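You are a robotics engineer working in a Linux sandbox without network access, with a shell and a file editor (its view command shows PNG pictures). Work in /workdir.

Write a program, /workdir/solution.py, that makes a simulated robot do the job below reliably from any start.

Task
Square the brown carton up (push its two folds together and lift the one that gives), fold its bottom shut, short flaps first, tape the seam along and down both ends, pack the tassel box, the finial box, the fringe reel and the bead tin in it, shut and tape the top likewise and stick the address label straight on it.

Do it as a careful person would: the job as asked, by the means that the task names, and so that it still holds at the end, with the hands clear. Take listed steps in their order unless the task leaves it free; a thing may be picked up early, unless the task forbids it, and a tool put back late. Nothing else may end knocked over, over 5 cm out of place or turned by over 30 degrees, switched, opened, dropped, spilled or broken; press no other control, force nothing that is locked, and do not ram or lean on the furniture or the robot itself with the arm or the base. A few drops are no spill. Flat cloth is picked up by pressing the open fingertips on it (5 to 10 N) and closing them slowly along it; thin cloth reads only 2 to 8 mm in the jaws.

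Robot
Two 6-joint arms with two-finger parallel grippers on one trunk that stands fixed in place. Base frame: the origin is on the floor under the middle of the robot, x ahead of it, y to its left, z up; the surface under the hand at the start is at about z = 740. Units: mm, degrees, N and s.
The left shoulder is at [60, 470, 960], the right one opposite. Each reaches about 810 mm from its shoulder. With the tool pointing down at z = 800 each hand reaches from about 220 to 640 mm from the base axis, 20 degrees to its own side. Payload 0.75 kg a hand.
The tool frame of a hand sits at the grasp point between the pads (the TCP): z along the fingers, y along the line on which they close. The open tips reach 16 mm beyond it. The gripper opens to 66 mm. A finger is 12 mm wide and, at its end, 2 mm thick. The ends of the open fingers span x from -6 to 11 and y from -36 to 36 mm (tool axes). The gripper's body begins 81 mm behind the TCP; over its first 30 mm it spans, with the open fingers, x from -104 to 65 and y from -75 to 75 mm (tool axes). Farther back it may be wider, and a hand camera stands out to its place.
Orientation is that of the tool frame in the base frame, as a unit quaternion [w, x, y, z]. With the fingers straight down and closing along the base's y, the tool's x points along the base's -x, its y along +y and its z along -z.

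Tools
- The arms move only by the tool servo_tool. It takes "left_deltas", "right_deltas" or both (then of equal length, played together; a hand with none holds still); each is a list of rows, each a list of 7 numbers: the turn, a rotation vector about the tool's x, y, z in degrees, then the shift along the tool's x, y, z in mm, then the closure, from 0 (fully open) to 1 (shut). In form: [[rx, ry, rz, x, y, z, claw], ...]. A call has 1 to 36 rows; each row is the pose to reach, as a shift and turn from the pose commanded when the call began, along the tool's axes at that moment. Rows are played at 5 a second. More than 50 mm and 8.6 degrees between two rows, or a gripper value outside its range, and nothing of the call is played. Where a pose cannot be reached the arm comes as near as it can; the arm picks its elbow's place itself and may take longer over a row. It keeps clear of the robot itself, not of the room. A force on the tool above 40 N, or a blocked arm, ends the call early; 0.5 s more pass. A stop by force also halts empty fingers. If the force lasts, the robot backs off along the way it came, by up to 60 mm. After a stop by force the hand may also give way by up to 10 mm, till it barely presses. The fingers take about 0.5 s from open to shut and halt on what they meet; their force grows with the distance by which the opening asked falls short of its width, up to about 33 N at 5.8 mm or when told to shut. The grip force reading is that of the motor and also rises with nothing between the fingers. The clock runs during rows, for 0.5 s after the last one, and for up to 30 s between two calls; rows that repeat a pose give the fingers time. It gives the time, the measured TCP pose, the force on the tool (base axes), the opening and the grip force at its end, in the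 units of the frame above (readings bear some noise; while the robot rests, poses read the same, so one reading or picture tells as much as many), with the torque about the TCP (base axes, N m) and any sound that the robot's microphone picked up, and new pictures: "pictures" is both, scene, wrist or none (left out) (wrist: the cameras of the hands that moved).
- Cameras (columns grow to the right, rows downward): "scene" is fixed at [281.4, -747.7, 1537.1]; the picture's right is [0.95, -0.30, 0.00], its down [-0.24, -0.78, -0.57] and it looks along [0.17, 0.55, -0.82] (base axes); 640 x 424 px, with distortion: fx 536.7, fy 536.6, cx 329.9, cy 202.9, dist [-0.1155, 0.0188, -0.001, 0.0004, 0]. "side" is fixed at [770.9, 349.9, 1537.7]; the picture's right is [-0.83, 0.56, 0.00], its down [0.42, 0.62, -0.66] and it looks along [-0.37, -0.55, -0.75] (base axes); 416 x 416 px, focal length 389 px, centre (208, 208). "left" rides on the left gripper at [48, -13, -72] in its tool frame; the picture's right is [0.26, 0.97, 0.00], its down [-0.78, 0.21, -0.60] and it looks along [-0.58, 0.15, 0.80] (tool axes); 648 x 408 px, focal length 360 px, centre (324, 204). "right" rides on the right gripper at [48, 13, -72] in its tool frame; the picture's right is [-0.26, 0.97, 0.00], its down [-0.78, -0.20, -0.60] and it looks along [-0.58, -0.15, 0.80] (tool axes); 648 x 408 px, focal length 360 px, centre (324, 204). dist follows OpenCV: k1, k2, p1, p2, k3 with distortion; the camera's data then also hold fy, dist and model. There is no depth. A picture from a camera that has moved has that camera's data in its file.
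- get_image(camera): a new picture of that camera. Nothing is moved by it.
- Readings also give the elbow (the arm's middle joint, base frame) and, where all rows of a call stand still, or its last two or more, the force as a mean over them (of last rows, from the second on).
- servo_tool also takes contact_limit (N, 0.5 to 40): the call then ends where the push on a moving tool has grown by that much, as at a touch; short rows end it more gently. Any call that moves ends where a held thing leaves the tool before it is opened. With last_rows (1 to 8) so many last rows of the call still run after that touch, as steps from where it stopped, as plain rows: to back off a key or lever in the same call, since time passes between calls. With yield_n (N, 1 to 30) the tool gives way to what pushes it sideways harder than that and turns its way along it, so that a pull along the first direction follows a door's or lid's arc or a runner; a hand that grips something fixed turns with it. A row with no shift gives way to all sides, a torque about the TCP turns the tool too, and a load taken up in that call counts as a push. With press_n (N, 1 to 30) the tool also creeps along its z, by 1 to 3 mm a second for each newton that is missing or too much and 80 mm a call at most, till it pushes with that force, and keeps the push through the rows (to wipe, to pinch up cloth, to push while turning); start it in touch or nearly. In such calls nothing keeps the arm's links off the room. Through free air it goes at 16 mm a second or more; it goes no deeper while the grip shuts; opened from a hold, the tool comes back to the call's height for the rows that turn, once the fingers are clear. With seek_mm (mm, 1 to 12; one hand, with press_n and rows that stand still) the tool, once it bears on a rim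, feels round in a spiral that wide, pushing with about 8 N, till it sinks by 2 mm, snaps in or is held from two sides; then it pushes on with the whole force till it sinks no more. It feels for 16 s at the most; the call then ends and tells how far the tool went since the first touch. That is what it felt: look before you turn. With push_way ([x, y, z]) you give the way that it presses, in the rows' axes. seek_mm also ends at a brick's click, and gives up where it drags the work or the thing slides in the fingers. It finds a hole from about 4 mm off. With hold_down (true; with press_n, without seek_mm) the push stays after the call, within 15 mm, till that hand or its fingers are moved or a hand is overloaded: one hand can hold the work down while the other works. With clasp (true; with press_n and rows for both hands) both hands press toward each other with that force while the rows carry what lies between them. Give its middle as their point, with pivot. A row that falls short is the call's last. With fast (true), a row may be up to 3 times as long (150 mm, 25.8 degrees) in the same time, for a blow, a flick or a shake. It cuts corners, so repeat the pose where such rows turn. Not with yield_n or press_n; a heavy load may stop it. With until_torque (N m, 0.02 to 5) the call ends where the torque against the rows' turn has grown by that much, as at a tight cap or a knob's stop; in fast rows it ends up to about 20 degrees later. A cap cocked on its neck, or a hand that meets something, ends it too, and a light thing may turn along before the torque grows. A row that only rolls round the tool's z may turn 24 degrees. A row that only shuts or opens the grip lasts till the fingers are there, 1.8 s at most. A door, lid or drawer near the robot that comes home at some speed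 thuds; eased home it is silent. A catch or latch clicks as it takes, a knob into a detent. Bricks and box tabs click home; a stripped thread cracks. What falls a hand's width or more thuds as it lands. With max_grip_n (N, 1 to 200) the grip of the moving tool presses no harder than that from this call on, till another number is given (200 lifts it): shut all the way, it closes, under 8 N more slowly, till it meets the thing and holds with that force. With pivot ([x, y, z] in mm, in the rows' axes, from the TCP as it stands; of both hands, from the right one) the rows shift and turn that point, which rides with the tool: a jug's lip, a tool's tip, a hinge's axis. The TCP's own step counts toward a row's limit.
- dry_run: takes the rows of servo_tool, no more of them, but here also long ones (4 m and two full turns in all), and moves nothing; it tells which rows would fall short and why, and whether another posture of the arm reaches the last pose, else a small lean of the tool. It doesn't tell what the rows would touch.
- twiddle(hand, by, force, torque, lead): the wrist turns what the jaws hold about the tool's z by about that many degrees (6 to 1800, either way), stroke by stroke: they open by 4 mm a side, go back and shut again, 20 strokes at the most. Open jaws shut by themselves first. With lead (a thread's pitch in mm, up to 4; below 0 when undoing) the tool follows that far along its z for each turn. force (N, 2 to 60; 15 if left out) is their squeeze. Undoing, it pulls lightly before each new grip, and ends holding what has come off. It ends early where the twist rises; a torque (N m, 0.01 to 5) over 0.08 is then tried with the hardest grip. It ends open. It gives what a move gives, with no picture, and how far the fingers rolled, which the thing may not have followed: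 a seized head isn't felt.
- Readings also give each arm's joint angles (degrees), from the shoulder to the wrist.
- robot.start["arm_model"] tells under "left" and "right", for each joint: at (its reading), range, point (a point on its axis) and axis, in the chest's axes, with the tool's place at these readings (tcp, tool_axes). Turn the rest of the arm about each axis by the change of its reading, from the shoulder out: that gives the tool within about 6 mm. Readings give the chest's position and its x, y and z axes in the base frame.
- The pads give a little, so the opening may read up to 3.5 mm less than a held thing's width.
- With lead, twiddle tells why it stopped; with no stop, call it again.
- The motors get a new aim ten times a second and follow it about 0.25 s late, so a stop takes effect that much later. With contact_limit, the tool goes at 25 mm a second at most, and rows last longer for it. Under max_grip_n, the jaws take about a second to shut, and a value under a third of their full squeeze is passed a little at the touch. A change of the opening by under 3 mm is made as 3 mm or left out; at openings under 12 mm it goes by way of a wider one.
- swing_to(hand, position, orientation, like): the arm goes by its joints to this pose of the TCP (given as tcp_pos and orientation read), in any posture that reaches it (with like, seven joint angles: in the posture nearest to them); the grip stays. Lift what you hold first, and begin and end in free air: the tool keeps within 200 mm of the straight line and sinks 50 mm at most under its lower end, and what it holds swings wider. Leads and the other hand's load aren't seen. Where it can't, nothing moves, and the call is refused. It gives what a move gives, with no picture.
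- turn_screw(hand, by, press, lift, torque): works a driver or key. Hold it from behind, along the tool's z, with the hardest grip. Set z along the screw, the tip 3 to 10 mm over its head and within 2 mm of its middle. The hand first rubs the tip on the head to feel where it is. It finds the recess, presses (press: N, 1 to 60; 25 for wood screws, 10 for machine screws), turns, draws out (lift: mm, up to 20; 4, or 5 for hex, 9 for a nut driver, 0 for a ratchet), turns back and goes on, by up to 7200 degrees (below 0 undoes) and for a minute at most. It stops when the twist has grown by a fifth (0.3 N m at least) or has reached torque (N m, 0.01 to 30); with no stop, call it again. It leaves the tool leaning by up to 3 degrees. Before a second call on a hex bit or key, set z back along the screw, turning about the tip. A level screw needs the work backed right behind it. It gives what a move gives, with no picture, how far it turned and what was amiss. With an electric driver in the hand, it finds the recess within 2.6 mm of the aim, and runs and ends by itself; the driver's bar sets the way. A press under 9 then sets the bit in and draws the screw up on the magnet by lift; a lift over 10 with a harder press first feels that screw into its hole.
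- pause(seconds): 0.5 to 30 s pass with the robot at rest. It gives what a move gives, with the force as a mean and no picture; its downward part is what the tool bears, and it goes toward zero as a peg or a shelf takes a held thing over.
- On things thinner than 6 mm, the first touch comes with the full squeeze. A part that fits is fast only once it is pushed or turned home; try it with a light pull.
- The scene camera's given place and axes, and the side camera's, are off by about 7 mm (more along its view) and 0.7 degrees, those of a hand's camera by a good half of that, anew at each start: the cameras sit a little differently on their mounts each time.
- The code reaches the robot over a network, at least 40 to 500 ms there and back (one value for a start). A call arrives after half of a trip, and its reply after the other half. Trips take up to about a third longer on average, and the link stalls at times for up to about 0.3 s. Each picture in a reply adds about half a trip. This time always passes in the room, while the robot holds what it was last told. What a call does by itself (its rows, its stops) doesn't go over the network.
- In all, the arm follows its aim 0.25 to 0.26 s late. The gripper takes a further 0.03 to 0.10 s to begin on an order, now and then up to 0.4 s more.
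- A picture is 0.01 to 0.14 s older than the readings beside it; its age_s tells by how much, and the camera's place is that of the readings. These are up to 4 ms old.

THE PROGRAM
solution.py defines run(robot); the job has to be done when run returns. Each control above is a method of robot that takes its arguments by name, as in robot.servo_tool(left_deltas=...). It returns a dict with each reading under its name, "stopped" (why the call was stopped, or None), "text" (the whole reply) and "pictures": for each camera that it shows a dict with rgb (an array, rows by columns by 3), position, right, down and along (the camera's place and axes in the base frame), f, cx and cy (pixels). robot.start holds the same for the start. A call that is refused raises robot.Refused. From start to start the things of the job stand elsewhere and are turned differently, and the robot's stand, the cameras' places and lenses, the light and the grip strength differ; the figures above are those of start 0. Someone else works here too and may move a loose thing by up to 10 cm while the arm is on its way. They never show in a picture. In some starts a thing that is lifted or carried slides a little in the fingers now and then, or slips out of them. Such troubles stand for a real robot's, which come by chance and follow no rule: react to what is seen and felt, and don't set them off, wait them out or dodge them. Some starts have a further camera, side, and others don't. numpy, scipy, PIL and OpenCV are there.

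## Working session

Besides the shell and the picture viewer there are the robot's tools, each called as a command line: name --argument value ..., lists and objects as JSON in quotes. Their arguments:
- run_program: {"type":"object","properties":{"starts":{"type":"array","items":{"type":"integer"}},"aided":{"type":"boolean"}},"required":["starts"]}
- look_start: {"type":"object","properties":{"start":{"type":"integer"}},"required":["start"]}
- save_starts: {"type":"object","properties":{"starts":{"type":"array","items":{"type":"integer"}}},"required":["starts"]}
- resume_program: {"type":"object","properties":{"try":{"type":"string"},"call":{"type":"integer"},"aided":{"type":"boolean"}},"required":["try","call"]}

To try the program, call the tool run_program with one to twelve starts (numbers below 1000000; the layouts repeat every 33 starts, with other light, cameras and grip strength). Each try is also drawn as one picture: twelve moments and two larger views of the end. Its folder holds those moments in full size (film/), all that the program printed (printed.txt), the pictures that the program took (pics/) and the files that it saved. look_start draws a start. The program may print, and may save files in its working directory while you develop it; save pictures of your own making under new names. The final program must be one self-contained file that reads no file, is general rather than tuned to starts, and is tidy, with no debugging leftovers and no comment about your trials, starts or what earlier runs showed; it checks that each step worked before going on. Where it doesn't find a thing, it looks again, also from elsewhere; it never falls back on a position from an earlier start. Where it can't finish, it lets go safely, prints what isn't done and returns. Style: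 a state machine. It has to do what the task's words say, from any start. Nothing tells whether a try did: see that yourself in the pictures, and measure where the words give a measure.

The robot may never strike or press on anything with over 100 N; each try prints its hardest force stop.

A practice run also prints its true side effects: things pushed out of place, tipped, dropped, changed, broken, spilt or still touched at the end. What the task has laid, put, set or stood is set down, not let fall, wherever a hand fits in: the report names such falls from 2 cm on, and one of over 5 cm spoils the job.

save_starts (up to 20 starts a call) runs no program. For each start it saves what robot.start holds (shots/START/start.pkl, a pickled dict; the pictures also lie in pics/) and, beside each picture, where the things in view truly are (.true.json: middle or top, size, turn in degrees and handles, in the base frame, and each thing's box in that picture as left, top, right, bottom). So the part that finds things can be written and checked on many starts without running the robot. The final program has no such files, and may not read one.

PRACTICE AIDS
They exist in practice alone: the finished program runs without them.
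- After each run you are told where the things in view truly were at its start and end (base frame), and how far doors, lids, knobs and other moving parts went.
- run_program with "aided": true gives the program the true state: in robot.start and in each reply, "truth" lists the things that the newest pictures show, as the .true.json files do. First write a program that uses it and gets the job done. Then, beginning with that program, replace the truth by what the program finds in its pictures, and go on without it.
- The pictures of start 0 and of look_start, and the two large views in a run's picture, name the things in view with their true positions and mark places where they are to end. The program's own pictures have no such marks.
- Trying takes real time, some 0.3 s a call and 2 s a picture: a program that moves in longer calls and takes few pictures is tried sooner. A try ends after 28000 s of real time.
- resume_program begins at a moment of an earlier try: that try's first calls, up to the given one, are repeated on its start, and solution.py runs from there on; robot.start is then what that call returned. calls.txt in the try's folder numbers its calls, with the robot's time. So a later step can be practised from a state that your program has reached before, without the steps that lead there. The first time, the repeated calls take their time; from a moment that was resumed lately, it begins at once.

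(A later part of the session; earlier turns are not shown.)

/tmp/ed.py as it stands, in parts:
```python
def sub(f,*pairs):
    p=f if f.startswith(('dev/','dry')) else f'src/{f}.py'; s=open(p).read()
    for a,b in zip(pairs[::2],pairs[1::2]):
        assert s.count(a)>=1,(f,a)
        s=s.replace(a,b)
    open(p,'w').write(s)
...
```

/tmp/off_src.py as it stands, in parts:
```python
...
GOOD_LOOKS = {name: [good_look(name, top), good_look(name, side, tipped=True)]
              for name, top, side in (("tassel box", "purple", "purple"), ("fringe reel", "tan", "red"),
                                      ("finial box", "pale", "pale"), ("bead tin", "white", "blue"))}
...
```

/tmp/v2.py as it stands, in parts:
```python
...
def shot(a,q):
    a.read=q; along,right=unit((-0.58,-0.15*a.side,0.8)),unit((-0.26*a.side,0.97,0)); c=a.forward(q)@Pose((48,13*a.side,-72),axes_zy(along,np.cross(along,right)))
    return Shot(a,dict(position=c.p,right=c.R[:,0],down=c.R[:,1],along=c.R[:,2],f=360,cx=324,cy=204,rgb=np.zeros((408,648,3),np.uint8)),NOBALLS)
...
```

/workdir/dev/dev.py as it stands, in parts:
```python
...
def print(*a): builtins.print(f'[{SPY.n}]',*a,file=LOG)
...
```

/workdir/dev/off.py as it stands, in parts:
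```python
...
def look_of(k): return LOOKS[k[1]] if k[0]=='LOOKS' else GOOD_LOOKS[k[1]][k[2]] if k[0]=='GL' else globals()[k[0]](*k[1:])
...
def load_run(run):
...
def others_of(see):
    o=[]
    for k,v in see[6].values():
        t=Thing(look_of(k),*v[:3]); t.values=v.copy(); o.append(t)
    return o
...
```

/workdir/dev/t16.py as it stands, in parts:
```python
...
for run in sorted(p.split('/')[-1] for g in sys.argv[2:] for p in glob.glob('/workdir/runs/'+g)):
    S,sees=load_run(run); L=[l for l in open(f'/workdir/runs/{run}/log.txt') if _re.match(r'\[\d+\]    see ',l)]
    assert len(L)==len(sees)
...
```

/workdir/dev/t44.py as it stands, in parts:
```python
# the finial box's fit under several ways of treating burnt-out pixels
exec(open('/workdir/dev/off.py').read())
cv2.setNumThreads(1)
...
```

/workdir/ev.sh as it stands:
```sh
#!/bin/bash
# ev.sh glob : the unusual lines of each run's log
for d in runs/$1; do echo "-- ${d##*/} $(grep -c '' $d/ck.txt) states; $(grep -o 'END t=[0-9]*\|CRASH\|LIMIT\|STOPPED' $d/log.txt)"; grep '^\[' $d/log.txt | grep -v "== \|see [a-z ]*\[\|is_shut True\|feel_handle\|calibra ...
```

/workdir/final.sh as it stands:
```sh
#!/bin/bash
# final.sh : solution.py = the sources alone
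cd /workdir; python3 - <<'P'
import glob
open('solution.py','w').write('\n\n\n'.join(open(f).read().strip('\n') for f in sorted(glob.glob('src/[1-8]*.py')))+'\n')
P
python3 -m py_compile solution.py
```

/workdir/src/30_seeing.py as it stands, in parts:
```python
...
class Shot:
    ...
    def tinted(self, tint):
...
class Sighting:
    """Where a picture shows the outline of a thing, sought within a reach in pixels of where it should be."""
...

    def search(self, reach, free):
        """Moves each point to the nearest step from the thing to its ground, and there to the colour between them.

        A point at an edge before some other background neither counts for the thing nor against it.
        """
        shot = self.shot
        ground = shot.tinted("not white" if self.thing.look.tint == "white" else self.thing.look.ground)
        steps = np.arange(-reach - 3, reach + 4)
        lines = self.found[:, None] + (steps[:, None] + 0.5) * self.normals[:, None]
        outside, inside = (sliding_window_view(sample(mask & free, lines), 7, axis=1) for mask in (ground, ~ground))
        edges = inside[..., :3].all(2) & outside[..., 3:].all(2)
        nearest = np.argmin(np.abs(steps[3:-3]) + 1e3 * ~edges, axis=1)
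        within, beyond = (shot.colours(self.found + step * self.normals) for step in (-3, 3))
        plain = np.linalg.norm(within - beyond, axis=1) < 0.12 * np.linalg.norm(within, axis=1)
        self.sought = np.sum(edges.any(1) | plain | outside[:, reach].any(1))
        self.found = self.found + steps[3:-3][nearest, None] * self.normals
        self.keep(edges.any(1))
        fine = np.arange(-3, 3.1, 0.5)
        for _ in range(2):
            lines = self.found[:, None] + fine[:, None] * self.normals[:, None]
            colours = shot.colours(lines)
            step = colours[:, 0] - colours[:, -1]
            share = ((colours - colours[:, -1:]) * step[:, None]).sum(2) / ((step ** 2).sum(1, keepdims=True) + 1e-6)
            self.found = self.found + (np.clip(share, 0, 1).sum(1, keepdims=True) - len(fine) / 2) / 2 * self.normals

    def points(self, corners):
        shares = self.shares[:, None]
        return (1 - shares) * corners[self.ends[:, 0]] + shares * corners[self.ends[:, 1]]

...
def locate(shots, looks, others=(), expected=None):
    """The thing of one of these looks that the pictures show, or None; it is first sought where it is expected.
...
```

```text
truly, at the start (base frame, mm): brown carton middle [554.0, -282.0, 742.0], turned -81.0 degrees; tassel box middle [414.0, -39.0, 755.0], turned 142.0 degrees; brown carton inside top [510.0, -288.0, 828.0], turned -81.0 degrees; finial box middle [413.0, 156.0, 757.0], turned -126.0 degrees; fringe reel middle [323.0, 133.0, 759.0], turned -106.0 degrees; bead tin middle [548.0, 14.0, 757.0], turned 92.0 degrees; address label middle [629.0, -56.0, 815.0], turned -92.0 degrees; brown carton front bottom flap middle [462.0, -296.0, 742.0], turned to 0.0 degrees (shut 90.0, open 0.0); brown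 carton left bottom flap middle [460.0, -260.0, 749.0], turned to 0.0 degrees (shut 90.0, open 0.0); brown carton back bottom flap middle [487.0, -464.0, 752.0], turned to 0.0 degrees (shut 90.0, open 0.0); brown carton left wall middle [549.0, -247.0, 749.0], turned to 2.0 degrees (shut 90.0, open 0.0); brown carton back wall middle [580.0, -449.0, 752.0], turned to 178.0 degrees (shut 90.0, open 0.0); brown carton left top flap middle [638.0, -233.0, 749.0], turned to 0.0 degrees (shut 90.0, open 0.0); brown carton front top flap middle [647.0, -267.0, 742.0], turned to 0.0 degrees (shut 90.0, open 0.0); brown carton back top flap middle [673.0, -435.0, 752.0], turned to 0.0 degrees (shut 90.0, open 0.0); label feeder middle [655.0, -57.0, 777.0], turned -92.0 degrees
truly, at the end (base frame, mm): brown carton middle [452.0, -142.0, 792.0], turned -49.0 degrees; tassel box middle [420.0, -170.0, 762.0], turned 127.0 degrees; brown carton inside top [386.0, -199.0, 748.0], turned -49.0 degrees; finial box middle [356.0, -223.0, 763.0], turned -50.0 degrees; bead tin middle [358.0, -220.0, 797.0], turned 87.0 degrees; address label middle [408.0, -161.0, 845.0], turned -140.0 degrees; brown carton right top flap middle [437.0, -256.0, 839.0], turned to 90.0 degrees (shut 90.0, open 0.0); brown carton back top flap middle [350.0, -224.0, 843.0], turned to 90.3 degrees (shut 90.0, open 0.0); brown carton right wall middle [464.0, -290.0, 792.0], turned to 91.3 degrees (shut 90.0, open 0.0); brown carton back wall middle [317.0, -252.0, 792.0], turned to 88.7 degrees (shut 90.0, open 0.0); brown carton front top flap middle [419.0, -170.0, 843.0], turned to 90.3 degrees (shut 90.0, open 0.0); brown carton left top flap middle [332.0, -138.0, 838.0], turned to 91.3 degrees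 (shut 90.0, open 0.0); red tape gun middle [554.0, -684.0, 769.0], turned 21.0 degrees; pale spindle middle [510.0, 704.0, 791.0], turned -90.0 degrees; brown carton back bottom flap middle [350.0, -224.0, 742.0], turned to 90.0 degrees (shut 90.0, open 0.0); bulb block middle [405.0, 730.0, 751.0], turned -90.0 degrees
truly, parts that move: brown carton front bottom flap turns from 90 (shut) to 0 (open) degrees: 0 at the start, 0 to 90.3 on the way, 90 at the end; brown carton left bottom flap turns from 90 (shut) to 0 (open) degrees: 0 at the start, 0 to 167.2 on the way, 89.7 at the end; brown carton back bottom flap turns from 90 (shut) to 0 (open) degrees: 0 at the start, 0 to 90.3 on the way, 90 at the end; brown carton left wall turns from 90 (shut) to 0 (open) degrees: 2 at the start, 2 to 135 on the way, 91.3 at the end; brown carton back wall turns from 90 (shut) to 0 (open) degrees: 178 at the start, 45 to 178 on the way, 88.7 at the end; brown carton left top flap turns from 90 (shut) to 0 (open) degrees: 0 at the start, -0.5 to 167.5 on the way, 91.3 at the end; brown carton front top flap turns from 90 (shut) to 0 (open) degrees: 0 at the start, 0 to 90.3 on the way, 90.3 at the end; brown carton back top flap turns from 90 (shut) to 0 (open) degrees: 0 at the start, -4.3 to 90.3 on the way, 90.3 at the end

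start 274: the program ran to its end; ended at 984 s after 368 calls; force stops 0; side effects: none; picture: runs/105_start274/film.png
truly, at the start (base frame, mm): tassel box middle [346.0, 2.0, 755.0], turned -172.0 degrees; brown carton inside top [440.0, -165.0, 828.0], turned -90.0 degrees; finial box middle [375.0, 125.0, 757.0], turned 3.0 degrees; fringe reel middle [489.0, -3.0, 759.0], turned 93.0 degrees; bead tin middle [409.0, 202.0, 757.0], turned -25.0 degrees; address label middle [590.0, 80.0, 815.0], turned -90.0 degrees; brown carton left bottom flap middle [395.0, -130.0, 749.0], turned to 0.0 degrees (shut 90.0, open 0.0); brown carton front bottom flap middle [391.0, -165.0, 742.0], turned to 0.0 degrees (shut 90.0, open 0.0); brown carton left wall middle [485.0, -130.0, 749.0], turned to 2.0 degrees (shut 90.0, open 0.0); brown carton back bottom flap middle [391.0, -335.0, 752.0], turned to 0.0 degrees (shut 90.0, open 0.0); brown carton right bottom flap middle [395.0, -370.0, 745.0], turned to -0.0 degrees (shut 90.0, open 0.0); label feeder middle [616.0, 80.0, 777.0], turned -90.0 degrees; brown carton back wall middle [485.0, -335.0, 752.0], turned to 178.0 degrees (shut 90.0, open 0.0); brown carton left top flap middle [575.0, -130.0, 749.0], turned to 0.0 degrees (shut 90.0, open 0.0); brown carton front top flap middle [579.0, -165.0, 742.0], turned to 0.0 degrees (shut 90.0, open 0.0); brown carton right wall middle [485.0, -370.0, 745.0], turned to 2.0 degrees (shut 90.0, open 0.0)
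truly, at the end (base frame, mm): brown carton middle [452.0, -94.0, 792.0], turned -40.0 degrees; tassel box middle [417.0, -132.0, 762.0], turned 140.0 degrees; brown carton inside top [396.0, -160.0, 748.0], turned -40.0 degrees; fringe reel middle [426.0, -120.0, 796.0], turned 100.0 degrees; address label middle [412.0, -120.0, 845.0], turned -130.0 degrees; brown carton back top flap middle [363.0, -189.0, 843.0], turned to 90.3 degrees (shut 90.0, open 0.0); brown carton right top flap middle [454.0, -208.0, 839.0], turned to 90.0 degrees (shut 90.0, open 0.0); brown carton back wall middle [335.0, -222.0, 792.0], turned to 87.9 degrees (shut 90.0, open 0.0); brown carton right wall middle [486.0, -237.0, 792.0], turned to 92.1 degrees (shut 90.0, open 0.0); red tape gun middle [512.0, -586.0, 769.0], turned 5.0 degrees; brown carton front top flap middle [424.0, -127.0, 843.0], turned to 90.3 degrees (shut 90.0, open 0.0); brown carton left top flap middle [332.0, -108.0, 837.0], turned to 92.5 degrees (shut 90.0, open 0.0); brown carton back bottom flap middle [363.0, -189.0, 742.0], turned to 90.0 degrees (shut 90.0, open 0.0)
truly, parts that move: brown carton left bottom flap turns from 90 (shut) to 0 (open) degrees: 0 at the start, 0 to 167.6 on the way, 89.7 at the end; brown carton front bottom flap turns from 90 (shut) to 0 (open) degrees: 0 at the start, 0 to 90.3 on the way, 90 at the end; brown carton left wall turns from 90 (shut) to 0 (open) degrees: 2 at the start, 2 to 135 on the way, 92.1 at the end; brown carton back bottom flap turns from 90 (shut) to 0 (open) degrees: 0 at the start, 0 to 90.3 on the way, 90 at the end; brown carton right bottom flap turns from 90 (shut) to 0 (open) degrees: -0 at the start, -0 to 158.8 on the way, 89.7 at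 the end; brown carton back wall turns from 90 (shut) to 0 (open) degrees: 178 at the start, 45 to 178 on the way, 87.9 at the end; brown carton left top flap turns from 90 (shut) to 0 (open) degrees: 0 at the start, 0 to 167.4 on the way, 92.5 at the end; brown carton front top flap turns from 90 (shut) to 0 (open) degrees: 0 at the start, 0 to 90.3 on the way, 90.3 at the end

start 275: the program ran to its end; ended at 930 s after 372 calls; force stops 0; side effects: none; picture: runs/105_start275/film.png
truly, at the start (base frame, mm): brown carton middle [362.0, -247.0, 742.0], turned -94.0 degrees; tassel box middle [318.0, 35.0, 755.0], turned -85.0 degrees; brown carton inside top [318.0, -244.0, 828.0], turned -94.0 degrees; finial box middle [367.0, 208.0, 757.0], turned 102.0 degrees; fringe reel middle [466.0, -30.0, 759.0], turned -88.0 degrees; bead tin middle [418.0, 108.0, 757.0], turned 125.0 degrees; address label middle [574.0, 25.0, 815.0], turned -71.0 degrees; brown carton left wall middle [365.0, -212.0, 749.0], turned to 2.0 degrees (shut 90.0, open 0.0); brown carton left bottom flap middle [275.0, -207.0, 749.0], turned to 0.0 degrees (shut 90.0, open 0.0); brown carton front bottom flap middle [269.0, -241.0, 742.0], turned to 0.0 degrees (shut 90.0, open 0.0); label feeder middle [598.0, 33.0, 777.0], turned -71.0 degrees; brown carton left top flap middle [454.0, -218.0, 749.0], turned to 0.0 degrees (shut 90.0, open 0.0); brown carton front top flap middle [456.0, -253.0, 742.0], turned to 0.0 degrees (shut 90.0, open 0.0); brown carton back wall middle [352.0, -417.0, 752.0], turned to 178.0 degrees (shut 90.0, open 0.0); brown carton back bottom flap middle [258.0, -411.0, 752.0], turned to 0.0 degrees (shut 90.0, open 0.0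); brown carton back top flap middle [445.0, -423.0, 752.0], turned to 0.0 degrees (shut 90.0, open 0.0)
truly, at the end (base frame, mm): brown carton middle [450.0, -146.0, 792.0], turned -48.0 degrees; tassel box middle [419.0, -183.0, 762.0], turned -48.0 degrees; brown carton inside top [386.0, -205.0, 748.0], turned -48.0 degrees; finial box middle [358.0, -234.0, 763.0], turned 132.0 degrees; fringe reel middle [418.0, -175.0, 796.0], turned -91.0 degrees; bead tin middle [356.0, -229.0, 797.0], turned 120.0 degrees; address label middle [406.0, -171.0, 845.0], turned -138.0 degrees; brown carton right top flap middle [438.0, -260.0, 839.0], turned to 90.0 degrees (shut 90.0, open 0.0); brown carton back top flap middle [350.0, -230.0, 843.0], turned to 90.3 degrees (shut 90.0, open 0.0); brown carton right wall middle [466.0, -293.0, 792.0], turned to 91.6 degrees (shut 90.0, open 0.0); brown carton back wall middle [318.0, -260.0, 792.0], turned to 88.4 degrees (shut 90.0, open 0.0); brown carton front top flap middle [418.0, -176.0, 843.0], turned to 90.3 degrees (shut 90.0, open 0.0); red tape gun middle [550.0, -634.0, 769.0], turned -11.0 degrees; brown carton right bottom flap middle [438.0, -260.0, 745.0], turned to 89.7 degrees (shut 90.0, open 0.0); brown carton left top flap middle [331.0, -146.0, 838.0], turned to 91.9 degrees (shut 90.0, open 0.0); brown carton back bottom flap middle [350.0, -230.0, 742.0], turned to 90.0 degrees (shut 90.0, open 0.0)
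truly, parts that move: brown carton left wall turns from 90 (shut) to 0 (open) degrees: 2 at the start, 2 to 135 on the way, 91.6 at the end; brown carton left bottom flap turns from 90 (shut) to 0 (open) degrees: 0 at the start, 0 to 167.8 on the way, 89.7 at the end; brown carton front bottom flap turns from 90 (shut) to 0 (open) degrees: 0 at the start, 0 to 90.3 on the way, 90 at the end; brown carton left top flap turns from 90 (shut) to 0 (open) degrees: 0 at the start, 0 to 168 on the way, 91.9 at the end; brown carton front top flap turns from 90 (shut) to 0 (open) degrees: 0 at the start, 0 to 90.3 on the way, 90.3 at the end; brown carton back wall turns from 90 (shut) to 0 (open) degrees: 178 at the start, 45 to 178 on the way, 88.4 at the end; brown carton back bottom flap turns from 90 (shut) to 0 (open) degrees: 0 at the start, 0 to 90.3 on the way, 90 at the end; brown carton back top flap turns from 90 (shut) to 0 (open) degrees: 0 at the start, -3 to 90.3 on the way, 90.3 at the end

start 276: the program ran to its end; ended at 956 s after 415 calls; force stops 0; side effects: none; picture: runs/105_start276/film.png
truly, at the start (base frame, mm): brown carton middle [435.0, -215.0, 742.0], turned -90.0 degrees; tassel box middle [320.0, -10.0, 755.0], turned -2.0 degrees; brown carton inside top [390.0, -215.0, 828.0], turned -90.0 degrees; finial box middle [325.0, 75.0, 757.0], turned 3.0 degrees; fringe reel middle [303.0, 159.0, 759.0], turned -68.0 degrees; bead tin middle [405.0, 177.0, 757.0], turned 175.0 degrees; address label middle [540.0, 30.0, 815.0], turned -90.0 degrees; brown carton left bottom flap middle [345.0, -180.0, 749.0], turned to 0.0 degrees (shut 90.0, open 0.0); brown carton front bottom flap middle [341.0, -215.0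, 742.0], turned to 0.0 degrees (shut 90.0, open 0.0); brown carton left wall middle [435.0, -180.0, 749.0], turned to 2.0 degrees (shut 90.0, open 0.0); brown carton back bottom flap middle [341.0, -385.0, 752.0], turned to 0.0 degrees (shut 90.0, open 0.0); brown carton back wall middle [435.0, -385.0, 752.0], turned to 178.0 degrees (shut 90.0, open 0.0); brown carton left top flap middle [525.0, -180.0, 749.0], turned to 0.0 degrees (shut 90.0, open 0.0); brown carton front top flap middle [529.0, -215.0, 742.0], turned to 0.0 degrees (shut 90.0, open 0.0); brown carton right bottom flap middle [345.0, -420.0, 745.0], turned to -0.0 degrees (shut 90.0, open 0.0); brown carton right wall middle [435.0, -420.0, 745.0], turned to 2.0 degrees (shut 90.0, open 0.0)
truly, at the end (base frame, mm): brown carton middle [451.0, -96.0, 792.0], turned -43.0 degrees; tassel box middle [419.0, -134.0, 762.0], turned -44.0 degrees; brown carton inside top [392.0, -160.0, 748.0], turned -43.0 degrees; finial box middle [366.0, -188.0, 763.0], turned -42.0 degrees; fringe reel middle [421.0, -124.0, 796.0], turned -60.0 degrees; bead tin middle [363.0, -188.0, 797.0], turned 178.0 degrees; address label middle [412.0, -121.0, 845.0], turned -132.0 degrees; brown carton right top flap middle [449.0, -211.0, 839.0], turned to 90.0 degrees (shut 90.0, open 0.0); brown carton back top flap middle [359.0, -189.0, 843.0], turned to 90.3 degrees (shut 90.0, open 0.0); brown carton back wall middle [330.0, -221.0, 792.0], turned to 88.7 degrees (shut 90.0, open 0.0); brown carton right wall middle [480.0, -242.0, 792.0], turned to 91.3 degrees (shut 90.0, open 0.0); red tape gun middle [461.0, -637.0, 769.0], turned 4.0 degrees; brown carton front top flap middle [421.0, -128.0, 843.0],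 turned to 90.3 degrees (shut 90.0, open 0.0); brown carton left top flap middle [332.0, -106.0, 838.0], turned to 91.2 degrees (shut 90.0, open 0.0); brown carton back bottom flap middle [359.0, -189.0, 742.0], turned to 90.0 degrees (shut 90.0, open 0.0)
truly, parts that move: brown carton left bottom flap turns from 90 (shut) to 0 (open) degrees: 0 at the start, 0 to 167.4 on the way, 89.7 at the end; brown carton front bottom flap turns from 90 (shut) to 0 (open) degrees: 0 at the start, 0 to 90.3 on the way, 90 at the end; brown carton left wall turns from 90 (shut) to 0 (open) degrees: 2 at the start, 2 to 135 on the way, 91.3 at the end; brown carton back bottom flap turns from 90 (shut) to 0 (open) degrees: 0 at the start, 0 to 90.3 on the way, 90 at the end; brown carton back wall turns from 90 (shut) to 0 (open) degrees: 178 at the start, 45 to 178 on the way, 88.7 at the end; brown carton left top flap turns from 90 (shut) to 0 (open) degrees: 0 at the start, 0 to 167.9 on the way, 91.2 at the end; brown carton front top flap turns from 90 (shut) to 0 (open) degrees: 0 at the start, 0 to 90.3 on the way, 90.3 at the end; brown carton right bottom flap turns from 90 (shut) to 0 (open) degrees: -0 at the start, -0 to 159 on the way, 89.7 at the end

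start 277: the program ran to its end; ended at 828 s after 362 calls; force stops 0; side effects: none; picture: runs/105_start277/film.png
truly, at the start (base frame, mm): brown carton middle [443.0, -169.0, 742.0], turned -89.0 degrees; tassel box middle [393.0, 243.0, 755.0], turned -72.0 degrees; brown carton inside top [398.0, -169.0, 828.0], turned -89.0 degrees; finial box middle [361.0, 32.0, 757.0], turned -76.0 degrees; fringe reel middle [445.0, 4.0, 759.0], turned -127.0 degrees; bead tin middle [447.0, 101.0, 757.0], turned -93.0 degrees; address label middle [576.0, 50.0, 815.0], turned -71.0 degrees; brown carton left bottom flap middle [352.0, -135.0, 749.0], turned to 0.0 degrees (shut 90.0, open 0.0); brown carton front bottom flap middle [349.0, -170.0, 742.0], turned to 0.0 degrees (shut 90.0, open 0.0); brown carton left wall middle [442.0, -134.0, 749.0], turned to 2.0 degrees (shut 90.0, open 0.0); brown carton left top flap middle [532.0, -133.0, 749.0], turned to 0.0 degrees (shut 90.0, open 0.0); brown carton front top flap middle [536.0, -168.0, 742.0], turned to 0.0 degrees (shut 90.0, open 0.0); brown carton back bottom flap middle [351.0, -340.0, 752.0], turned to 0.0 degrees (shut 90.0, open 0.0); brown carton back wall middle [444.0, -339.0, 752.0], turned to 178.0 degrees (shut 90.0, open 0.0); brown carton back top flap middle [538.0, -338.0, 752.0], turned to 0.0 degrees (shut 90.0, open 0.0); label feeder middle [601.0, 58.0, 777.0], turned -71.0 degrees
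truly, at the end (base frame, mm): brown carton middle [446.0, -141.0, 792.0], turned -48.0 degrees; tassel box middle [411.0, -173.0, 762.0], turned -55.0 degrees; brown carton inside top [381.0, -198.0, 748.0], turned -48.0 degrees; finial box middle [352.0, -223.0, 763.0], turned -49.0 degrees; fringe reel middle [412.0, -164.0, 796.0], turned -127.0 degrees; address label middle [403.0, -160.0, 845.0], turned -138.0 degrees; brown carton right top flap middle [433.0, -255.0, 839.0], turned to 90.0 degrees (shut 90.0, open 0.0); brown carton back top flap middle [346.0, -225.0, 843.0], turned to 90.2 degrees (shut 90.0, open 0.0); brown carton right wall middle [461.0, -288.0, 792.0], turned to 91.2 degrees (shut 90.0, open 0.0); brown carton back wall middle [314.0, -253.0, 792.0], turned to 88.8 degrees (shut 90.0, open 0.0); red tape gun middle [530.0, -609.0, 769.0], turned 22.0 degrees; brown carton front top flap middle [414.0, -169.0, 843.0], turned to 90.3 degrees (shut 90.0, open 0.0); brown carton left top flap middle [327.0, -139.0, 838.0], turned to 91.0 degrees (shut 90.0, open 0.0); brown carton back bottom flap middle [346.0, -225.0, 742.0], turned to 90.0 degrees (shut 90.0, open 0.0)
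truly, parts that move: brown carton left bottom flap turns from 90 (shut) to 0 (open) degrees: 0 at the start, 0 to 167.4 on the way, 89.7 at the end; brown carton front bottom flap turns from 90 (shut) to 0 (open) degrees: 0 at the start, 0 to 90.3 on the way, 90 at the end; brown carton left wall turns from 90 (shut) to 0 (open) degrees: 2 at the start, 2 to 135 on the way, 91.2 at the end; brown carton left top flap turns from 90 (shut) to 0 (open) degrees: 0 at the start, 0 to 167.2 on the way, 91 at the end; brown carton front top flap turns from 90 (shut) to 0 (open) degrees: 0 at the start, 0 to 90.3 on the way, 90.3 at the end; brown carton back bottom flap turns from 90 (shut) to 0 (open) degrees: 0 at the start, 0 to 90.3 on the way, 90 at the end; brown carton back wall turns from 90 (shut) to 0 (open) degrees: 178 at the start, 45 to 178 on the way, 88.8 at the end; brown carton back top flap turns from 90 (shut) to 0 (open) degrees: 0 at the start, -3.1 to 90.3 on the way, 90.2 at the end

start 278: the program ran to its end; ended at 826 s after 371 calls; force stops 0; side effects: none; picture: runs/105_start278/film.png
truly, at the start (base frame, mm): brown carton middle [402.0, -228.0, 742.0], turned -81.0 degrees; tassel box middle [303.0, -23.0, 755.0], turned -83.0 degrees; brown carton inside top [358.0, -236.0, 828.0], turned -81.0 degrees; finial box middle [299.0, 90.0, 757.0], turned -127.0 degrees; fringe reel middle [419.0, -32.0, 759.0], turned 16.0 degrees; bead tin middle [392.0, 109.0, 757.0], turned -77.0 degrees; address label middle [541.0, 40.0, 815.0], turned -122.0 degrees; brown carton back bottom flap middle [337.0, -411.0, 752.0], turned to 0.0 degrees (shut 90.0, open 0.0); brown carton front bottom flap middle [310.0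, -244.0, 742.0], turned to 0.0 degrees (shut 90.0, open 0.0); brown carton back wall middle [430.0, -396.0, 752.0], turned to 178.0 degrees (shut 90.0, open 0.0); label feeder middle [563.0, 26.0, 777.0], turned -122.0 degrees; brown carton left bottom flap middle [308.0, -208.0, 749.0], turned to 0.0 degrees (shut 90.0, open 0.0); brown carton right bottom flap middle [347.0, -445.0, 745.0], turned to -0.0 degrees (shut 90.0, open 0.0); brown carton left wall middle [396.0, -194.0, 749.0], turned to 2.0 degrees (shut 90.0, open 0.0); brown carton right wall middle [436.0, -431.0, 745.0], turned to 2.0 degrees (shut 90.0, open 0.0); brown carton back top flap middle [522.0, -381.0, 752.0], turned to 0.0 degrees (shut 90.0, open 0.0)
truly, at the end (base frame, mm): brown carton middle [461.0, -104.0, 792.0], turned -46.0 degrees; tassel box middle [423.0, -138.0, 762.0], turned -46.0 degrees; brown carton inside top [399.0, -165.0, 748.0], turned -46.0 degrees; finial box middle [370.0, -193.0, 763.0], turned -46.0 degrees; fringe reel middle [433.0, -129.0, 796.0], turned 27.0 degrees; bead tin middle [369.0, -189.0, 797.0], turned -73.0 degrees; address label middle [418.0, -129.0, 845.0], turned -136.0 degrees; brown carton right top flap middle [453.0, -219.0, 839.0], turned to 90.0 degrees (shut 90.0, open 0.0); brown carton back top flap middle [365.0, -192.0, 843.0], turned to 90.2 degrees (shut 90.0, open 0.0); red tape gun middle [492.0, -591.0, 769.0], turned 28.0 degrees; brown carton right wall middle [482.0, -251.0, 792.0], turned to 91.1 degrees (shut 90.0, open 0.0); brown carton back wall middle [334.0, -222.0, 792.0], turned to 88.9 degrees (shut 90.0, open 0.0); brown carton front top flap middle [430.0, -134.0, 843.0], turned to 90.3 degrees (shut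 90.0, open 0.0); brown carton right bottom flap middle [453.0, -219.0, 745.0], turned to 89.7 degrees (shut 90.0, open 0.0); brown carton left top flap middle [342.0, -107.0, 838.0], turned to 91.0 degrees (shut 90.0, open 0.0); brown carton back bottom flap middle [365.0, -192.0, 742.0], turned to 90.0 degrees (shut 90.0, open 0.0)
truly, parts that move: brown carton back bottom flap turns from 90 (shut) to 0 (open) degrees: 0 at the start, 0 to 90.3 on the way, 90 at the end; brown carton front bottom flap turns from 90 (shut) to 0 (open) degrees: 0 at the start, 0 to 90.3 on the way, 90 at the end; brown carton back wall turns from 90 (shut) to 0 (open) degrees: 178 at the start, 45 to 178 on the way, 88.9 at the end; brown carton left bottom flap turns from 90 (shut) to 0 (open) degrees: 0 at the start, 0 to 167.8 on the way, 89.7 at the end; brown carton right bottom flap turns from 90 (shut) to 0 (open) degrees: -0 at the start, -0 to 159.1 on the way, 89.7 at the end; brown carton left wall turns from 90 (shut) to 0 (open) degrees: 2 at the start, 2 to 135 on the way, 91.1 at the end; brown carton right wall turns from 90 (shut) to 0 (open) degrees: 2 at the start, 2 to 135 on the way, 91.1 at the end; brown carton back top flap turns from 90 (shut) to 0 (open) degrees: 0 at the start, -1.9 to 90.3 on the way, 90.2 at the end
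```

```bash
cd /workdir; cat /tmp/t44a.txt /tmp/t44b.txt; ./ev.sh '105_*' | grep -v "see carton NOT FOUND" | cut -c1-200; grep -l "Not done" runs/10[45]_*/log.txt runs/10[45]_*/printed.txt; cat dev/fin.py
```

```text
098_start215 41 [106.9  99.5  93.6] [31.6 67.7 83.9 93.5 96.8 96.8]
098_start215 43 [106.9  99.5  93.6] [13.3 53.3 75.2 95.8 95.8 95.8]
098_start215 47 [106.9  99.5  93.6] [80.  64.8 88.  96.  96.  96. ]
100_start227 228 [ 98.5 100.  101.4] [62. 62. 62. 62. 62. 62.]
100_start227 230 [ 98.6 100.  101.3] [60.4 60.4 60.4 60.4 60.4 60.4]
100_start227 238 [ 98.7 100.1 101.1] [66.7 65.2 65.2 65.2 65.2 65.2]
100_start227 246 [ 98.8 100.1 101. ] [60.9 60.9 60.9 60.9 60.9 60.9]
100_start227 254 [ 98.9 100.1 100.9] [66.7 66.7 66.7 66.7 66.7 66.7]
100_start227 262 [ 99.  100.5  99.9] [63. 63. 63. 63. 63. 63.]
102_start238 48 [103.7 100.5  95.9] [ 84.6 100.  100.  100.  100.  100. ]
102_start239 73 [100.5 103.1  96.5] [84.6 84.6 84.6 84.6 84.6 84.6]
104_start252 79 [107.   98.9  94. ] [ 70.7  95.1 100.  100.  100.  100. ]
104_start252 217 [107.   98.9  94. ] [76.4 98.2 98.2 98.2 98.2 98.2]
104_start257 48 [ 98.7 100.1 101.1] [90.9 90.9 90.9 82.  90.9 90.9]
200 [95.7 96.4 96.7 96.9 97.  97. ] [13 10  9  8  7  7] [2 1 0 0 0 0]
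092_start158 48 [100.  101.   99.1] [82. 82. 82. 82. 82. 82.]
094_start179 325 [ 97.2 102.1 100.4] [81.5 81.5 81.5 81.5 81.5 81.5]
240 [98.3 98.3 98.3 98.3 98.3 98.3] [2 2 2 2 2 2] [0 0 0 0 0 0]
-- 105_start267 33 states; END t=975
-- 105_start268 37 states; END t=895
[53]    ! ['pick'] ['stopped in row 3 (right hand): the held thing left the tool; the commanded pose is now the measured one']
[53] make_room: the right hand has lost what it held
[65]    ! ['pick'] ['stopped in row 3 (right hand): the held thing left the tool; the commanded pose is now the measured one']
[65] make_room: the right hand has lost what it held
-- 105_start269 44 states; END t=1006
[189]     tape_seam False
[202]     tape_share 0.9310344827586207
-- 105_start270 31 states; END t=879
-- 105_start271 33 states; END t=811
-- 105_start272 35 states; END t=848
-- 105_start273 40 states; END t=902
-- 105_start274 35 states; END t=984
-- 105_start275 35 states; END t=930
-- 105_start276 39 states; END t=956
[162]     tape_seam False
[175]     tape_share 0.896551724137931
-- 105_start277 35 states; END t=828
-- 105_start278 35 states; END t=826
runs/104_start266/log.txt
# fin.py OUT RUN.. : of a sources-only try, the last tape checks of bottom and top (left view, end view) and the last look at the label
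import sys,glob,os,cv2,numpy as np
rows=[]
for run in sys.argv[2:]:
    P=sorted((int(os.path.basename(p)[:3]),os.path.basename(p)[4:-4],p) for p in glob.glob(f'/workdir/runs/{run}/pics/*.png') if not os.path.basename(p).startswith('000'))
    T=[(P[i],P[i+2]) for i in range(len(P)-3) if P[i][0]>120 and [p[1] for p in P[i:i+4]]==['left','right','right','left'] and P[i+1][0]==P[i][0]+1 and P[i+2][0]-P[i+1][0]<=5]
    print(run,[t[0][0] for t in T])
    ims=[]
    for p in (*T[0],*T[-1],P[-2]):
        im=cv2.imread(p[2])[20:340,150:500]; im=cv2.resize(im,(306,280),interpolation=cv2.INTER_AREA); cv2.putText(im,f'{run[9:]}:{p[0]}',(4,14),0,.5,(255,255,0),1); ims.append(im)
    rows.append(np.hstack(ims))
cv2.imwrite(f'/workdir/v/{sys.argv[1]}.png',np.vstack(rows))
```

```bash
cd /workdir && cp -r src /tmp/src_105 && cp src/30_seeing.py /tmp/30_105.py && python3 - <<'E'
exec(open('dev/ed.py').read())
sub('30_seeing','''        shot = self.shot
        ground = shot.tinted("not white" if self.thing.look.tint == "white" else self.thing.look.ground)
''','''        shot, look = self.shot, self.thing.look
        ground = ~shot.tinted(look.tint)
        if look.tint != "white":
            ground &= shot.tinted(look.ground)
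''')
E
grep -l "see bead tin.*TIPPED" runs/0[89]*/log.txt runs/10*/log.txt | tr '\n' ' '
cat > dev/t45.py <<'E'
# old against new Sighting.search on the tipped tin and a sample of all other looks
exec(open('/workdir/dev/off.py').read())
import re,textwrap
cv2.setNumThreads(1)
_o=open('/tmp/30_105.py').read(); exec(textwrap.dedent(_o[_o.index('    def search'):_o.index('    def points')]).replace('def search','def old_search')); new_search=Sighting.search
for run in sys.argv[1:]:
    L,S=load_run(run); log=open(f'/workdir/runs/{run}/log.txt').read(); tipped={int(n) for n in re.findall(r'\[(\d+)\] +see bead tin.*TIPPED',log)}; n=0
    for see in S:
        if see[5] is None or (tipped and not (see[1] in tipped and see[2]=='bead tin')): continue
        shots=[L[k] for k in see[3]]; oth=others_of(see); looks=GOOD_LOOKS['bead tin'][1:] if tipped else [look_of(k) for k in see[4]]; R=[]
        for Sighting.search in (old_search,new_search): R.append(locate(shots,looks,oth,see[5][:3]))
        a,b=R; n+=1
        if tipped or (a is None)!=(b is None) or (a and np.abs(a.values[:3]-b.values[:3]).max()>0.7): print(run,see[1],see[2],a and a.values,b and b.values,flush=True)
    print(run,n,'looks')
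E
T=$(grep -l "see bead tin.*TIPPED" runs/0[89]*/log.txt runs/10*/log.txt | cut -d/ -f2 | tail -5); (timeout 100 python3 dev/t45.py $T 2>&1 | tail -30) & timeout 100 python3 dev/t45.py 104_start252 098_start215 2>&1 | tail; wait
```

```text
runs/092_start158/log.txt 092_start158 217 bead tin [374.4 292.5  -0. ] [374.5 292.7  -0. ]
092_start158 219 bead tin [375.2 293.   -0. ] [376.3 293.1  -0. ]
092_start158 2 looks
104_start252 48 looks
098_start215 41 finial box [471.4 178.4  98.9] [471.5 178.6  99.9]
098_start215 43 finial box None [472.1 178.6  99.4]
098_start215 47 looks
```

```bash
cd /workdir && awk 'length>120' src/[1-8]*.py; ./final.sh && cp solution.py runs/solution_106.py && wc -l solution.py && grep -n -i "truth\|open(\|pickle\|debug\|trial\|start [0-9]\|TODO" solution.py; head -24 solution.py; tail -5 solution.py; (for i in 0 1 2; do python3 dev/fin.py f105_$i $(ls runs | grep '^105_start' | sed -n "$((4*i+1)),$((4*i+4))p"); done) > /dev/null
```

```text
2452 solution.py
"""Sets a flat carton up, tapes its bottom, packs four goods in it, tapes its top and labels it.

The hands' cameras find the things and the errors of the arms' readings. The joints are soft, so a hand pushes by
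being sent as far beyond its goal as the joints will give. `Job`, at the end, is the state machine.
Units are mm, degrees and N, in the base frame unless another one is named.
"""

import re
from collections import Counter
from contextlib import contextmanager, suppress
from functools import cached_property
from itertools import product

import cv2
import numpy as np
from numpy.lib.stride_tricks import sliding_window_view
from scipy.ndimage import map_coordinates
from scipy.optimize import least_squares
from scipy.spatial.transform import Rotation

# ---------------------------------------------------------------- geometry

TABLE = 740.0
HANDS = ("left", "right")
        raise GiveUp("the label is neither on the carton nor on its feeder")


def run(robot):
    Job(robot).run()
```

run_program --starts '[279,280,281,282,283,284,285,286,287,288,289,290]'

```text
start 279: the program ran to its end; ended at 830 s after 362 calls; force stops 0; side effects: none; picture: runs/106_start279/film.png
truly, at the start (base frame, mm): tassel box middle [286.0, 13.0, 755.0], turned 88.0 degrees; brown carton inside top [472.0, -206.0, 828.0], turned -85.0 degrees; finial box middle [379.0, 65.0, 757.0], turned 19.0 degrees; fringe reel middle [445.0, -21.0, 759.0], turned -8.0 degrees; bead tin middle [445.0, 197.0, 757.0], turned -27.0 degrees; address label middle [573.0, 32.0, 815.0], turned -83.0 degrees; brown carton left bottom flap middle [424.0, -175.0, 749.0], turned to 0.0 degrees (shut 90.0, open 0.0); brown carton front bottom flap middle [423.0, -210.0, 742.0], turned to 0.0 degrees (shut 90.0, open 0.0); brown carton back bottom flap middle [437.0, -379.0, 752.0], turned to 0.0 degrees (shut 90.0, open 0.0); label feeder middle [599.0, 35.0, 777.0], turned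 -83.0 degrees; brown carton left wall middle [513.0, -167.0, 749.0], turned to 2.0 degrees (shut 90.0, open 0.0); brown carton right bottom flap middle [444.0, -414.0, 745.0], turned to -0.0 degrees (shut 90.0, open 0.0); brown carton back wall middle [531.0, -372.0, 752.0], turned to 178.0 degrees (shut 90.0, open 0.0); brown carton right wall middle [534.0, -407.0, 745.0], turned to 2.0 degrees (shut 90.0, open 0.0); brown carton left top flap middle [603.0, -160.0, 749.0], turned to 0.0 degrees (shut 90.0, open 0.0); brown carton front top flap middle [610.0, -194.0, 742.0], turned to 0.0 degrees (shut 90.0, open 0.0)
truly, at the end (base frame, mm): brown carton middle [453.0, -99.0, 792.0], turned -43.0 degrees; tassel box middle [423.0, -134.0, 762.0], turned 130.0 degrees; brown carton inside top [394.0, -162.0, 748.0], turned -43.0 degrees; finial box middle [369.0, -188.0, 763.0], turned -43.0 degrees; fringe reel middle [425.0, -125.0, 796.0], turned -62.0 degrees; bead tin middle [366.0, -188.0, 797.0], turned -48.0 degrees; address label middle [414.0, -123.0, 845.0], turned -132.0 degrees; brown carton right top flap middle [450.0, -214.0, 839.0], turned to 90.0 degrees (shut 90.0, open 0.0); brown carton back top flap middle [361.0, -191.0, 843.0], turned to 90.3 degrees (shut 90.0, open 0.0); brown carton back wall middle [331.0, -222.0, 792.0], turned to 88.9 degrees (shut 90.0, open 0.0); brown carton right wall middle [481.0, -244.0, 792.0], turned to 91.1 degrees (shut 90.0, open 0.0); red tape gun middle [508.0, -641.0, 769.0], turned 8.0 degrees; brown carton front top flap middle [424.0, -130.0, 843.0], turned to 90.3 degrees (shut 90.0, open 0.0); brown carton left top flap middle [335.0, -107.0, 838.0], turned to 91.0 degrees (shut 90.0, open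 0.0); brown carton back bottom flap middle [361.0, -191.0, 742.0], turned to 90.0 degrees (shut 90.0, open 0.0)
truly, parts that move: brown carton left bottom flap turns from 90 (shut) to 0 (open) degrees: 0 at the start, 0 to 167.4 on the way, 89.7 at the end; brown carton front bottom flap turns from 90 (shut) to 0 (open) degrees: 0 at the start, 0 to 90.3 on the way, 90 at the end; brown carton back bottom flap turns from 90 (shut) to 0 (open) degrees: 0 at the start, 0 to 90.3 on the way, 90 at the end; brown carton left wall turns from 90 (shut) to 0 (open) degrees: 2 at the start, 2 to 135 on the way, 91.1 at the end; brown carton right bottom flap turns from 90 (shut) to 0 (open) degrees: -0 at the start, -0 to 158.7 on the way, 89.7 at the end; brown carton back wall turns from 90 (shut) to 0 (open) degrees: 178 at the start, 45 to 178 on the way, 88.9 at the end; brown carton right wall turns from 90 (shut) to 0 (open) degrees: 2 at the start, 2 to 135 on the way, 91.1 at the end; brown carton left top flap turns from 90 (shut) to 0 (open) degrees: 0 at the start, 0 to 167.5 on the way, 91 at the end
The job is done.

start 280: the program ran to its end; ended at 919 s after 359 calls; force stops 0; side effects: none; picture: runs/106_start280/film.png
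truly, at the start (base frame, mm): brown carton middle [361.0, -197.0, 742.0], turned -76.0 degrees; tassel box middle [317.0, 7.0, 755.0], turned 57.0 degrees; brown carton inside top [318.0, -208.0, 828.0], turned -76.0 degrees; finial box middle [318.0, 140.0, 757.0], turned -17.0 degrees; fringe reel middle [426.0, 39.0, 759.0], turned -143.0 degrees; bead tin middle [419.0, 237.0, 757.0], turned -19.0 degrees; address label middle [559.0, 98.0, 815.0], turned -79.0 degrees; brown carton left wall middle [353.0, -163.0, 749.0], turned to 2.0 degrees (shut 90.0, open 0.0); brown carton left bottom flap middle [265.0, -185.0, 749.0], turned to 0.0 degrees (shut 90.0, open 0.0); brown carton front bottom flap middle [270.0, -220.0, 742.0], turned to 0.0 degrees (shut 90.0, open 0.0); label feeder middle [584.0, 103.0, 777.0], turned -79.0 degrees; brown carton left top flap middle [440.0, -141.0, 749.0], turned to 0.0 degrees (shut 90.0, open 0.0); brown carton front top flap middle [452.0, -175.0, 742.0], turned to 0.0 degrees (shut 90.0, open 0.0); brown carton back wall middle [402.0, -362.0, 752.0], turned to 178.0 degrees (shut 90.0, open 0.0); brown carton back bottom flap middle [311.0, -385.0, 752.0], turned to 0.0 degrees (shut 90.0, open 0.0); brown carton back top flap middle [493.0, -339.0, 752.0], turned to 0.0 degrees (shut 90.0, open 0.0)
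truly, at the end (base frame, mm): brown carton middle [447.0, -100.0, 792.0], turned -50.0 degrees; tassel box middle [411.0, -130.0, 762.0], turned 128.0 degrees; brown carton inside top [381.0, -156.0, 748.0], turned -50.0 degrees; finial box middle [350.0, -181.0, 763.0], turned -49.0 degrees; fringe reel middle [415.0, -125.0, 796.0], turned -152.0 degrees; address label middle [405.0, -119.0, 845.0], turned -140.0 degrees; brown carton right top flap middle [431.0, -213.0, 839.0], turned to 90.0 degrees (shut 90.0, open 0.0); brown carton back top flap middle [344.0, -180.0, 843.0], turned to 90.3 degrees (shut 90.0, open 0.0); brown carton right wall middle [458.0, -247.0, 792.0], turned to 91.7 degrees (shut 90.0, open 0.0); brown carton back wall middle [311.0, -208.0, 792.0], turned to 88.3 degrees (shut 90.0, open 0.0); red tape gun middle [504.0, -591.0, 769.0], turned 7.0 degrees; brown carton front top flap middle [414.0, -128.0, 843.0], turned to 90.3 degrees (shut 90.0, open 0.0); brown carton left top flap middle [327.0, -95.0, 837.0], turned to 92.2 degrees (shut 90.0, open 0.0); brown carton back bottom flap middle [344.0, -180.0, 742.0], turned to 90.0 degrees (shut 90.0, open 0.0); label feeder middle [584.0, 103.0, 777.0], turned -79.0 degrees
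truly, parts that move: brown carton left wall turns from 90 (shut) to 0 (open) degrees: 2 at the start, 2 to 135 on the way, 91.7 at the end; brown carton left bottom flap turns from 90 (shut) to 0 (open) degrees: 0 at the start, 0 to 167.7 on the way, 89.7 at the end; brown carton front bottom flap turns from 90 (shut) to 0 (open) degrees: 0 at the start, 0 to 90.3 on the way, 90 at the end; brown carton left top flap turns from 90 (shut) to 0 (open) degrees: 0 at the start, 0 to 168.1 on the way, 92.2 at the end; brown carton front top flap turns from 90 (shut) to 0 (open) degrees: 0 at the start, 0 to 90.3 on the way, 90.3 at the end; brown carton back wall turns from 90 (shut) to 0 (open) degrees: 178 at the start, 45 to 178 on the way, 88.3 at the end; brown carton back bottom flap turns from 90 (shut) to 0 (open) degrees: 0 at the start, 0 to 90.3 on the way, 90 at the end; brown carton back top flap turns from 90 (shut) to 0 (open) degrees: 0 at the start, -4.2 to 90.3 on the way, 90.3 at the end
The job is done.

start 281: the program ran to its end; ended at 772 s after 331 calls; force stops 0; side effects: none; picture: runs/106_start281/film.png
truly, at the start (base frame, mm): brown carton middle [425.0, -108.0, 742.0], turned -88.0 degrees; tassel box middle [306.0, 80.0, 755.0], turned -57.0 degrees; brown carton inside top [381.0, -110.0, 828.0], turned -88.0 degrees; finial box middle [469.0, 182.0, 757.0], turned -80.0 degrees; fringe reel middle [482.0, 82.0, 759.0], turned 108.0 degrees; bead tin middle [311.0, 283.0, 757.0], turned -62.0 degrees; address label middle [579.0, 127.0, 815.0], turned -79.0 degrees; brown carton front bottom flap middle [332.0, -112.0, 742.0], turned to 0.0 degrees (shut 90.0, open 0.0); brown carton left bottom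 flap middle [334.0, -76.0, 749.0], turned to 0.0 degrees (shut 90.0, open 0.0); brown carton back bottom flap middle [338.0, -281.0, 752.0], turned to 0.0 degrees (shut 90.0, open 0.0); brown carton left wall middle [424.0, -73.0, 749.0], turned to 2.0 degrees (shut 90.0, open 0.0); brown carton back wall middle [432.0, -278.0, 752.0], turned to 178.0 degrees (shut 90.0, open 0.0); brown carton right bottom flap middle [344.0, -316.0, 745.0], turned to -0.0 degrees (shut 90.0, open 0.0); label feeder middle [605.0, 132.0, 777.0], turned -79.0 degrees; brown carton right wall middle [433.0, -313.0, 745.0], turned to 2.0 degrees (shut 90.0, open 0.0); brown carton left top flap middle [514.0, -69.0, 749.0], turned to 0.0 degrees (shut 90.0, open 0.0)
truly, at the end (base frame, mm): brown carton middle [459.0, -94.0, 792.0], turned -41.0 degrees; tassel box middle [424.0, -129.0, 762.0], turned -43.0 degrees; brown carton inside top [401.0, -159.0, 748.0], turned -41.0 degrees; finial box middle [375.0, -185.0, 764.0], turned -43.0 degrees; fringe reel middle [430.0, -120.0, 796.0], turned 115.0 degrees; bead tin middle [377.0, -183.0, 799.0], turned -120.0 degrees; address label middle [418.0, -119.0, 845.0], turned -131.0 degrees; brown carton right top flap middle [460.0, -209.0, 839.0], turned to 90.0 degrees (shut 90.0, open 0.0); brown carton back top flap middle [370.0, -189.0, 843.0], turned to 90.3 degrees (shut 90.0, open 0.0); brown carton back wall middle [341.0, -221.0, 792.0], turned to 88.9 degrees (shut 90.0, open 0.0); brown carton right wall middle [491.0, -238.0, 792.0], turned to 91.1 degrees (shut 90.0, open 0.0); red tape gun middle [534.0, -540.0, 769.0], turned -17.0 degrees; brown carton front top flap middle [430.0, -126.0, 843.0], turned to 90.3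 degrees (shut 90.0, open 0.0); brown carton left top flap middle [341.0, -106.0, 838.0], turned to 91.0 degrees (shut 90.0, open 0.0); brown carton back bottom flap middle [370.0, -189.0, 742.0], turned to 90.0 degrees (shut 90.0, open 0.0); label feeder middle [605.0, 132.0, 777.0], turned -79.0 degrees
truly, parts that move: brown carton front bottom flap turns from 90 (shut) to 0 (open) degrees: 0 at the start, 0 to 90.3 on the way, 90 at the end; brown carton left bottom flap turns from 90 (shut) to 0 (open) degrees: 0 at the start, 0 to 167.6 on the way, 89.7 at the end; brown carton back bottom flap turns from 90 (shut) to 0 (open) degrees: 0 at the start, 0 to 90.3 on the way, 90 at the end; brown carton left wall turns from 90 (shut) to 0 (open) degrees: 2 at the start, 2 to 135 on the way, 91.1 at the end; brown carton back wall turns from 90 (shut) to 0 (open) degrees: 178 at the start, 45 to 178 on the way, 88.9 at the end; brown carton right bottom flap turns from 90 (shut) to 0 (open) degrees: -0 at the start, -0 to 158.9 on the way, 89.7 at the end; brown carton right wall turns from 90 (shut) to 0 (open) degrees: 2 at the start, 2 to 135 on the way, 91.1 at the end; brown carton left top flap turns from 90 (shut) to 0 (open) degrees: 0 at the start, 0 to 167.3 on the way, 91 at the end
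The job is done.

start 282: the program ran to its end; ended at 912 s after 344 calls; force stops 0; side effects: none; picture: runs/106_start282/film.png
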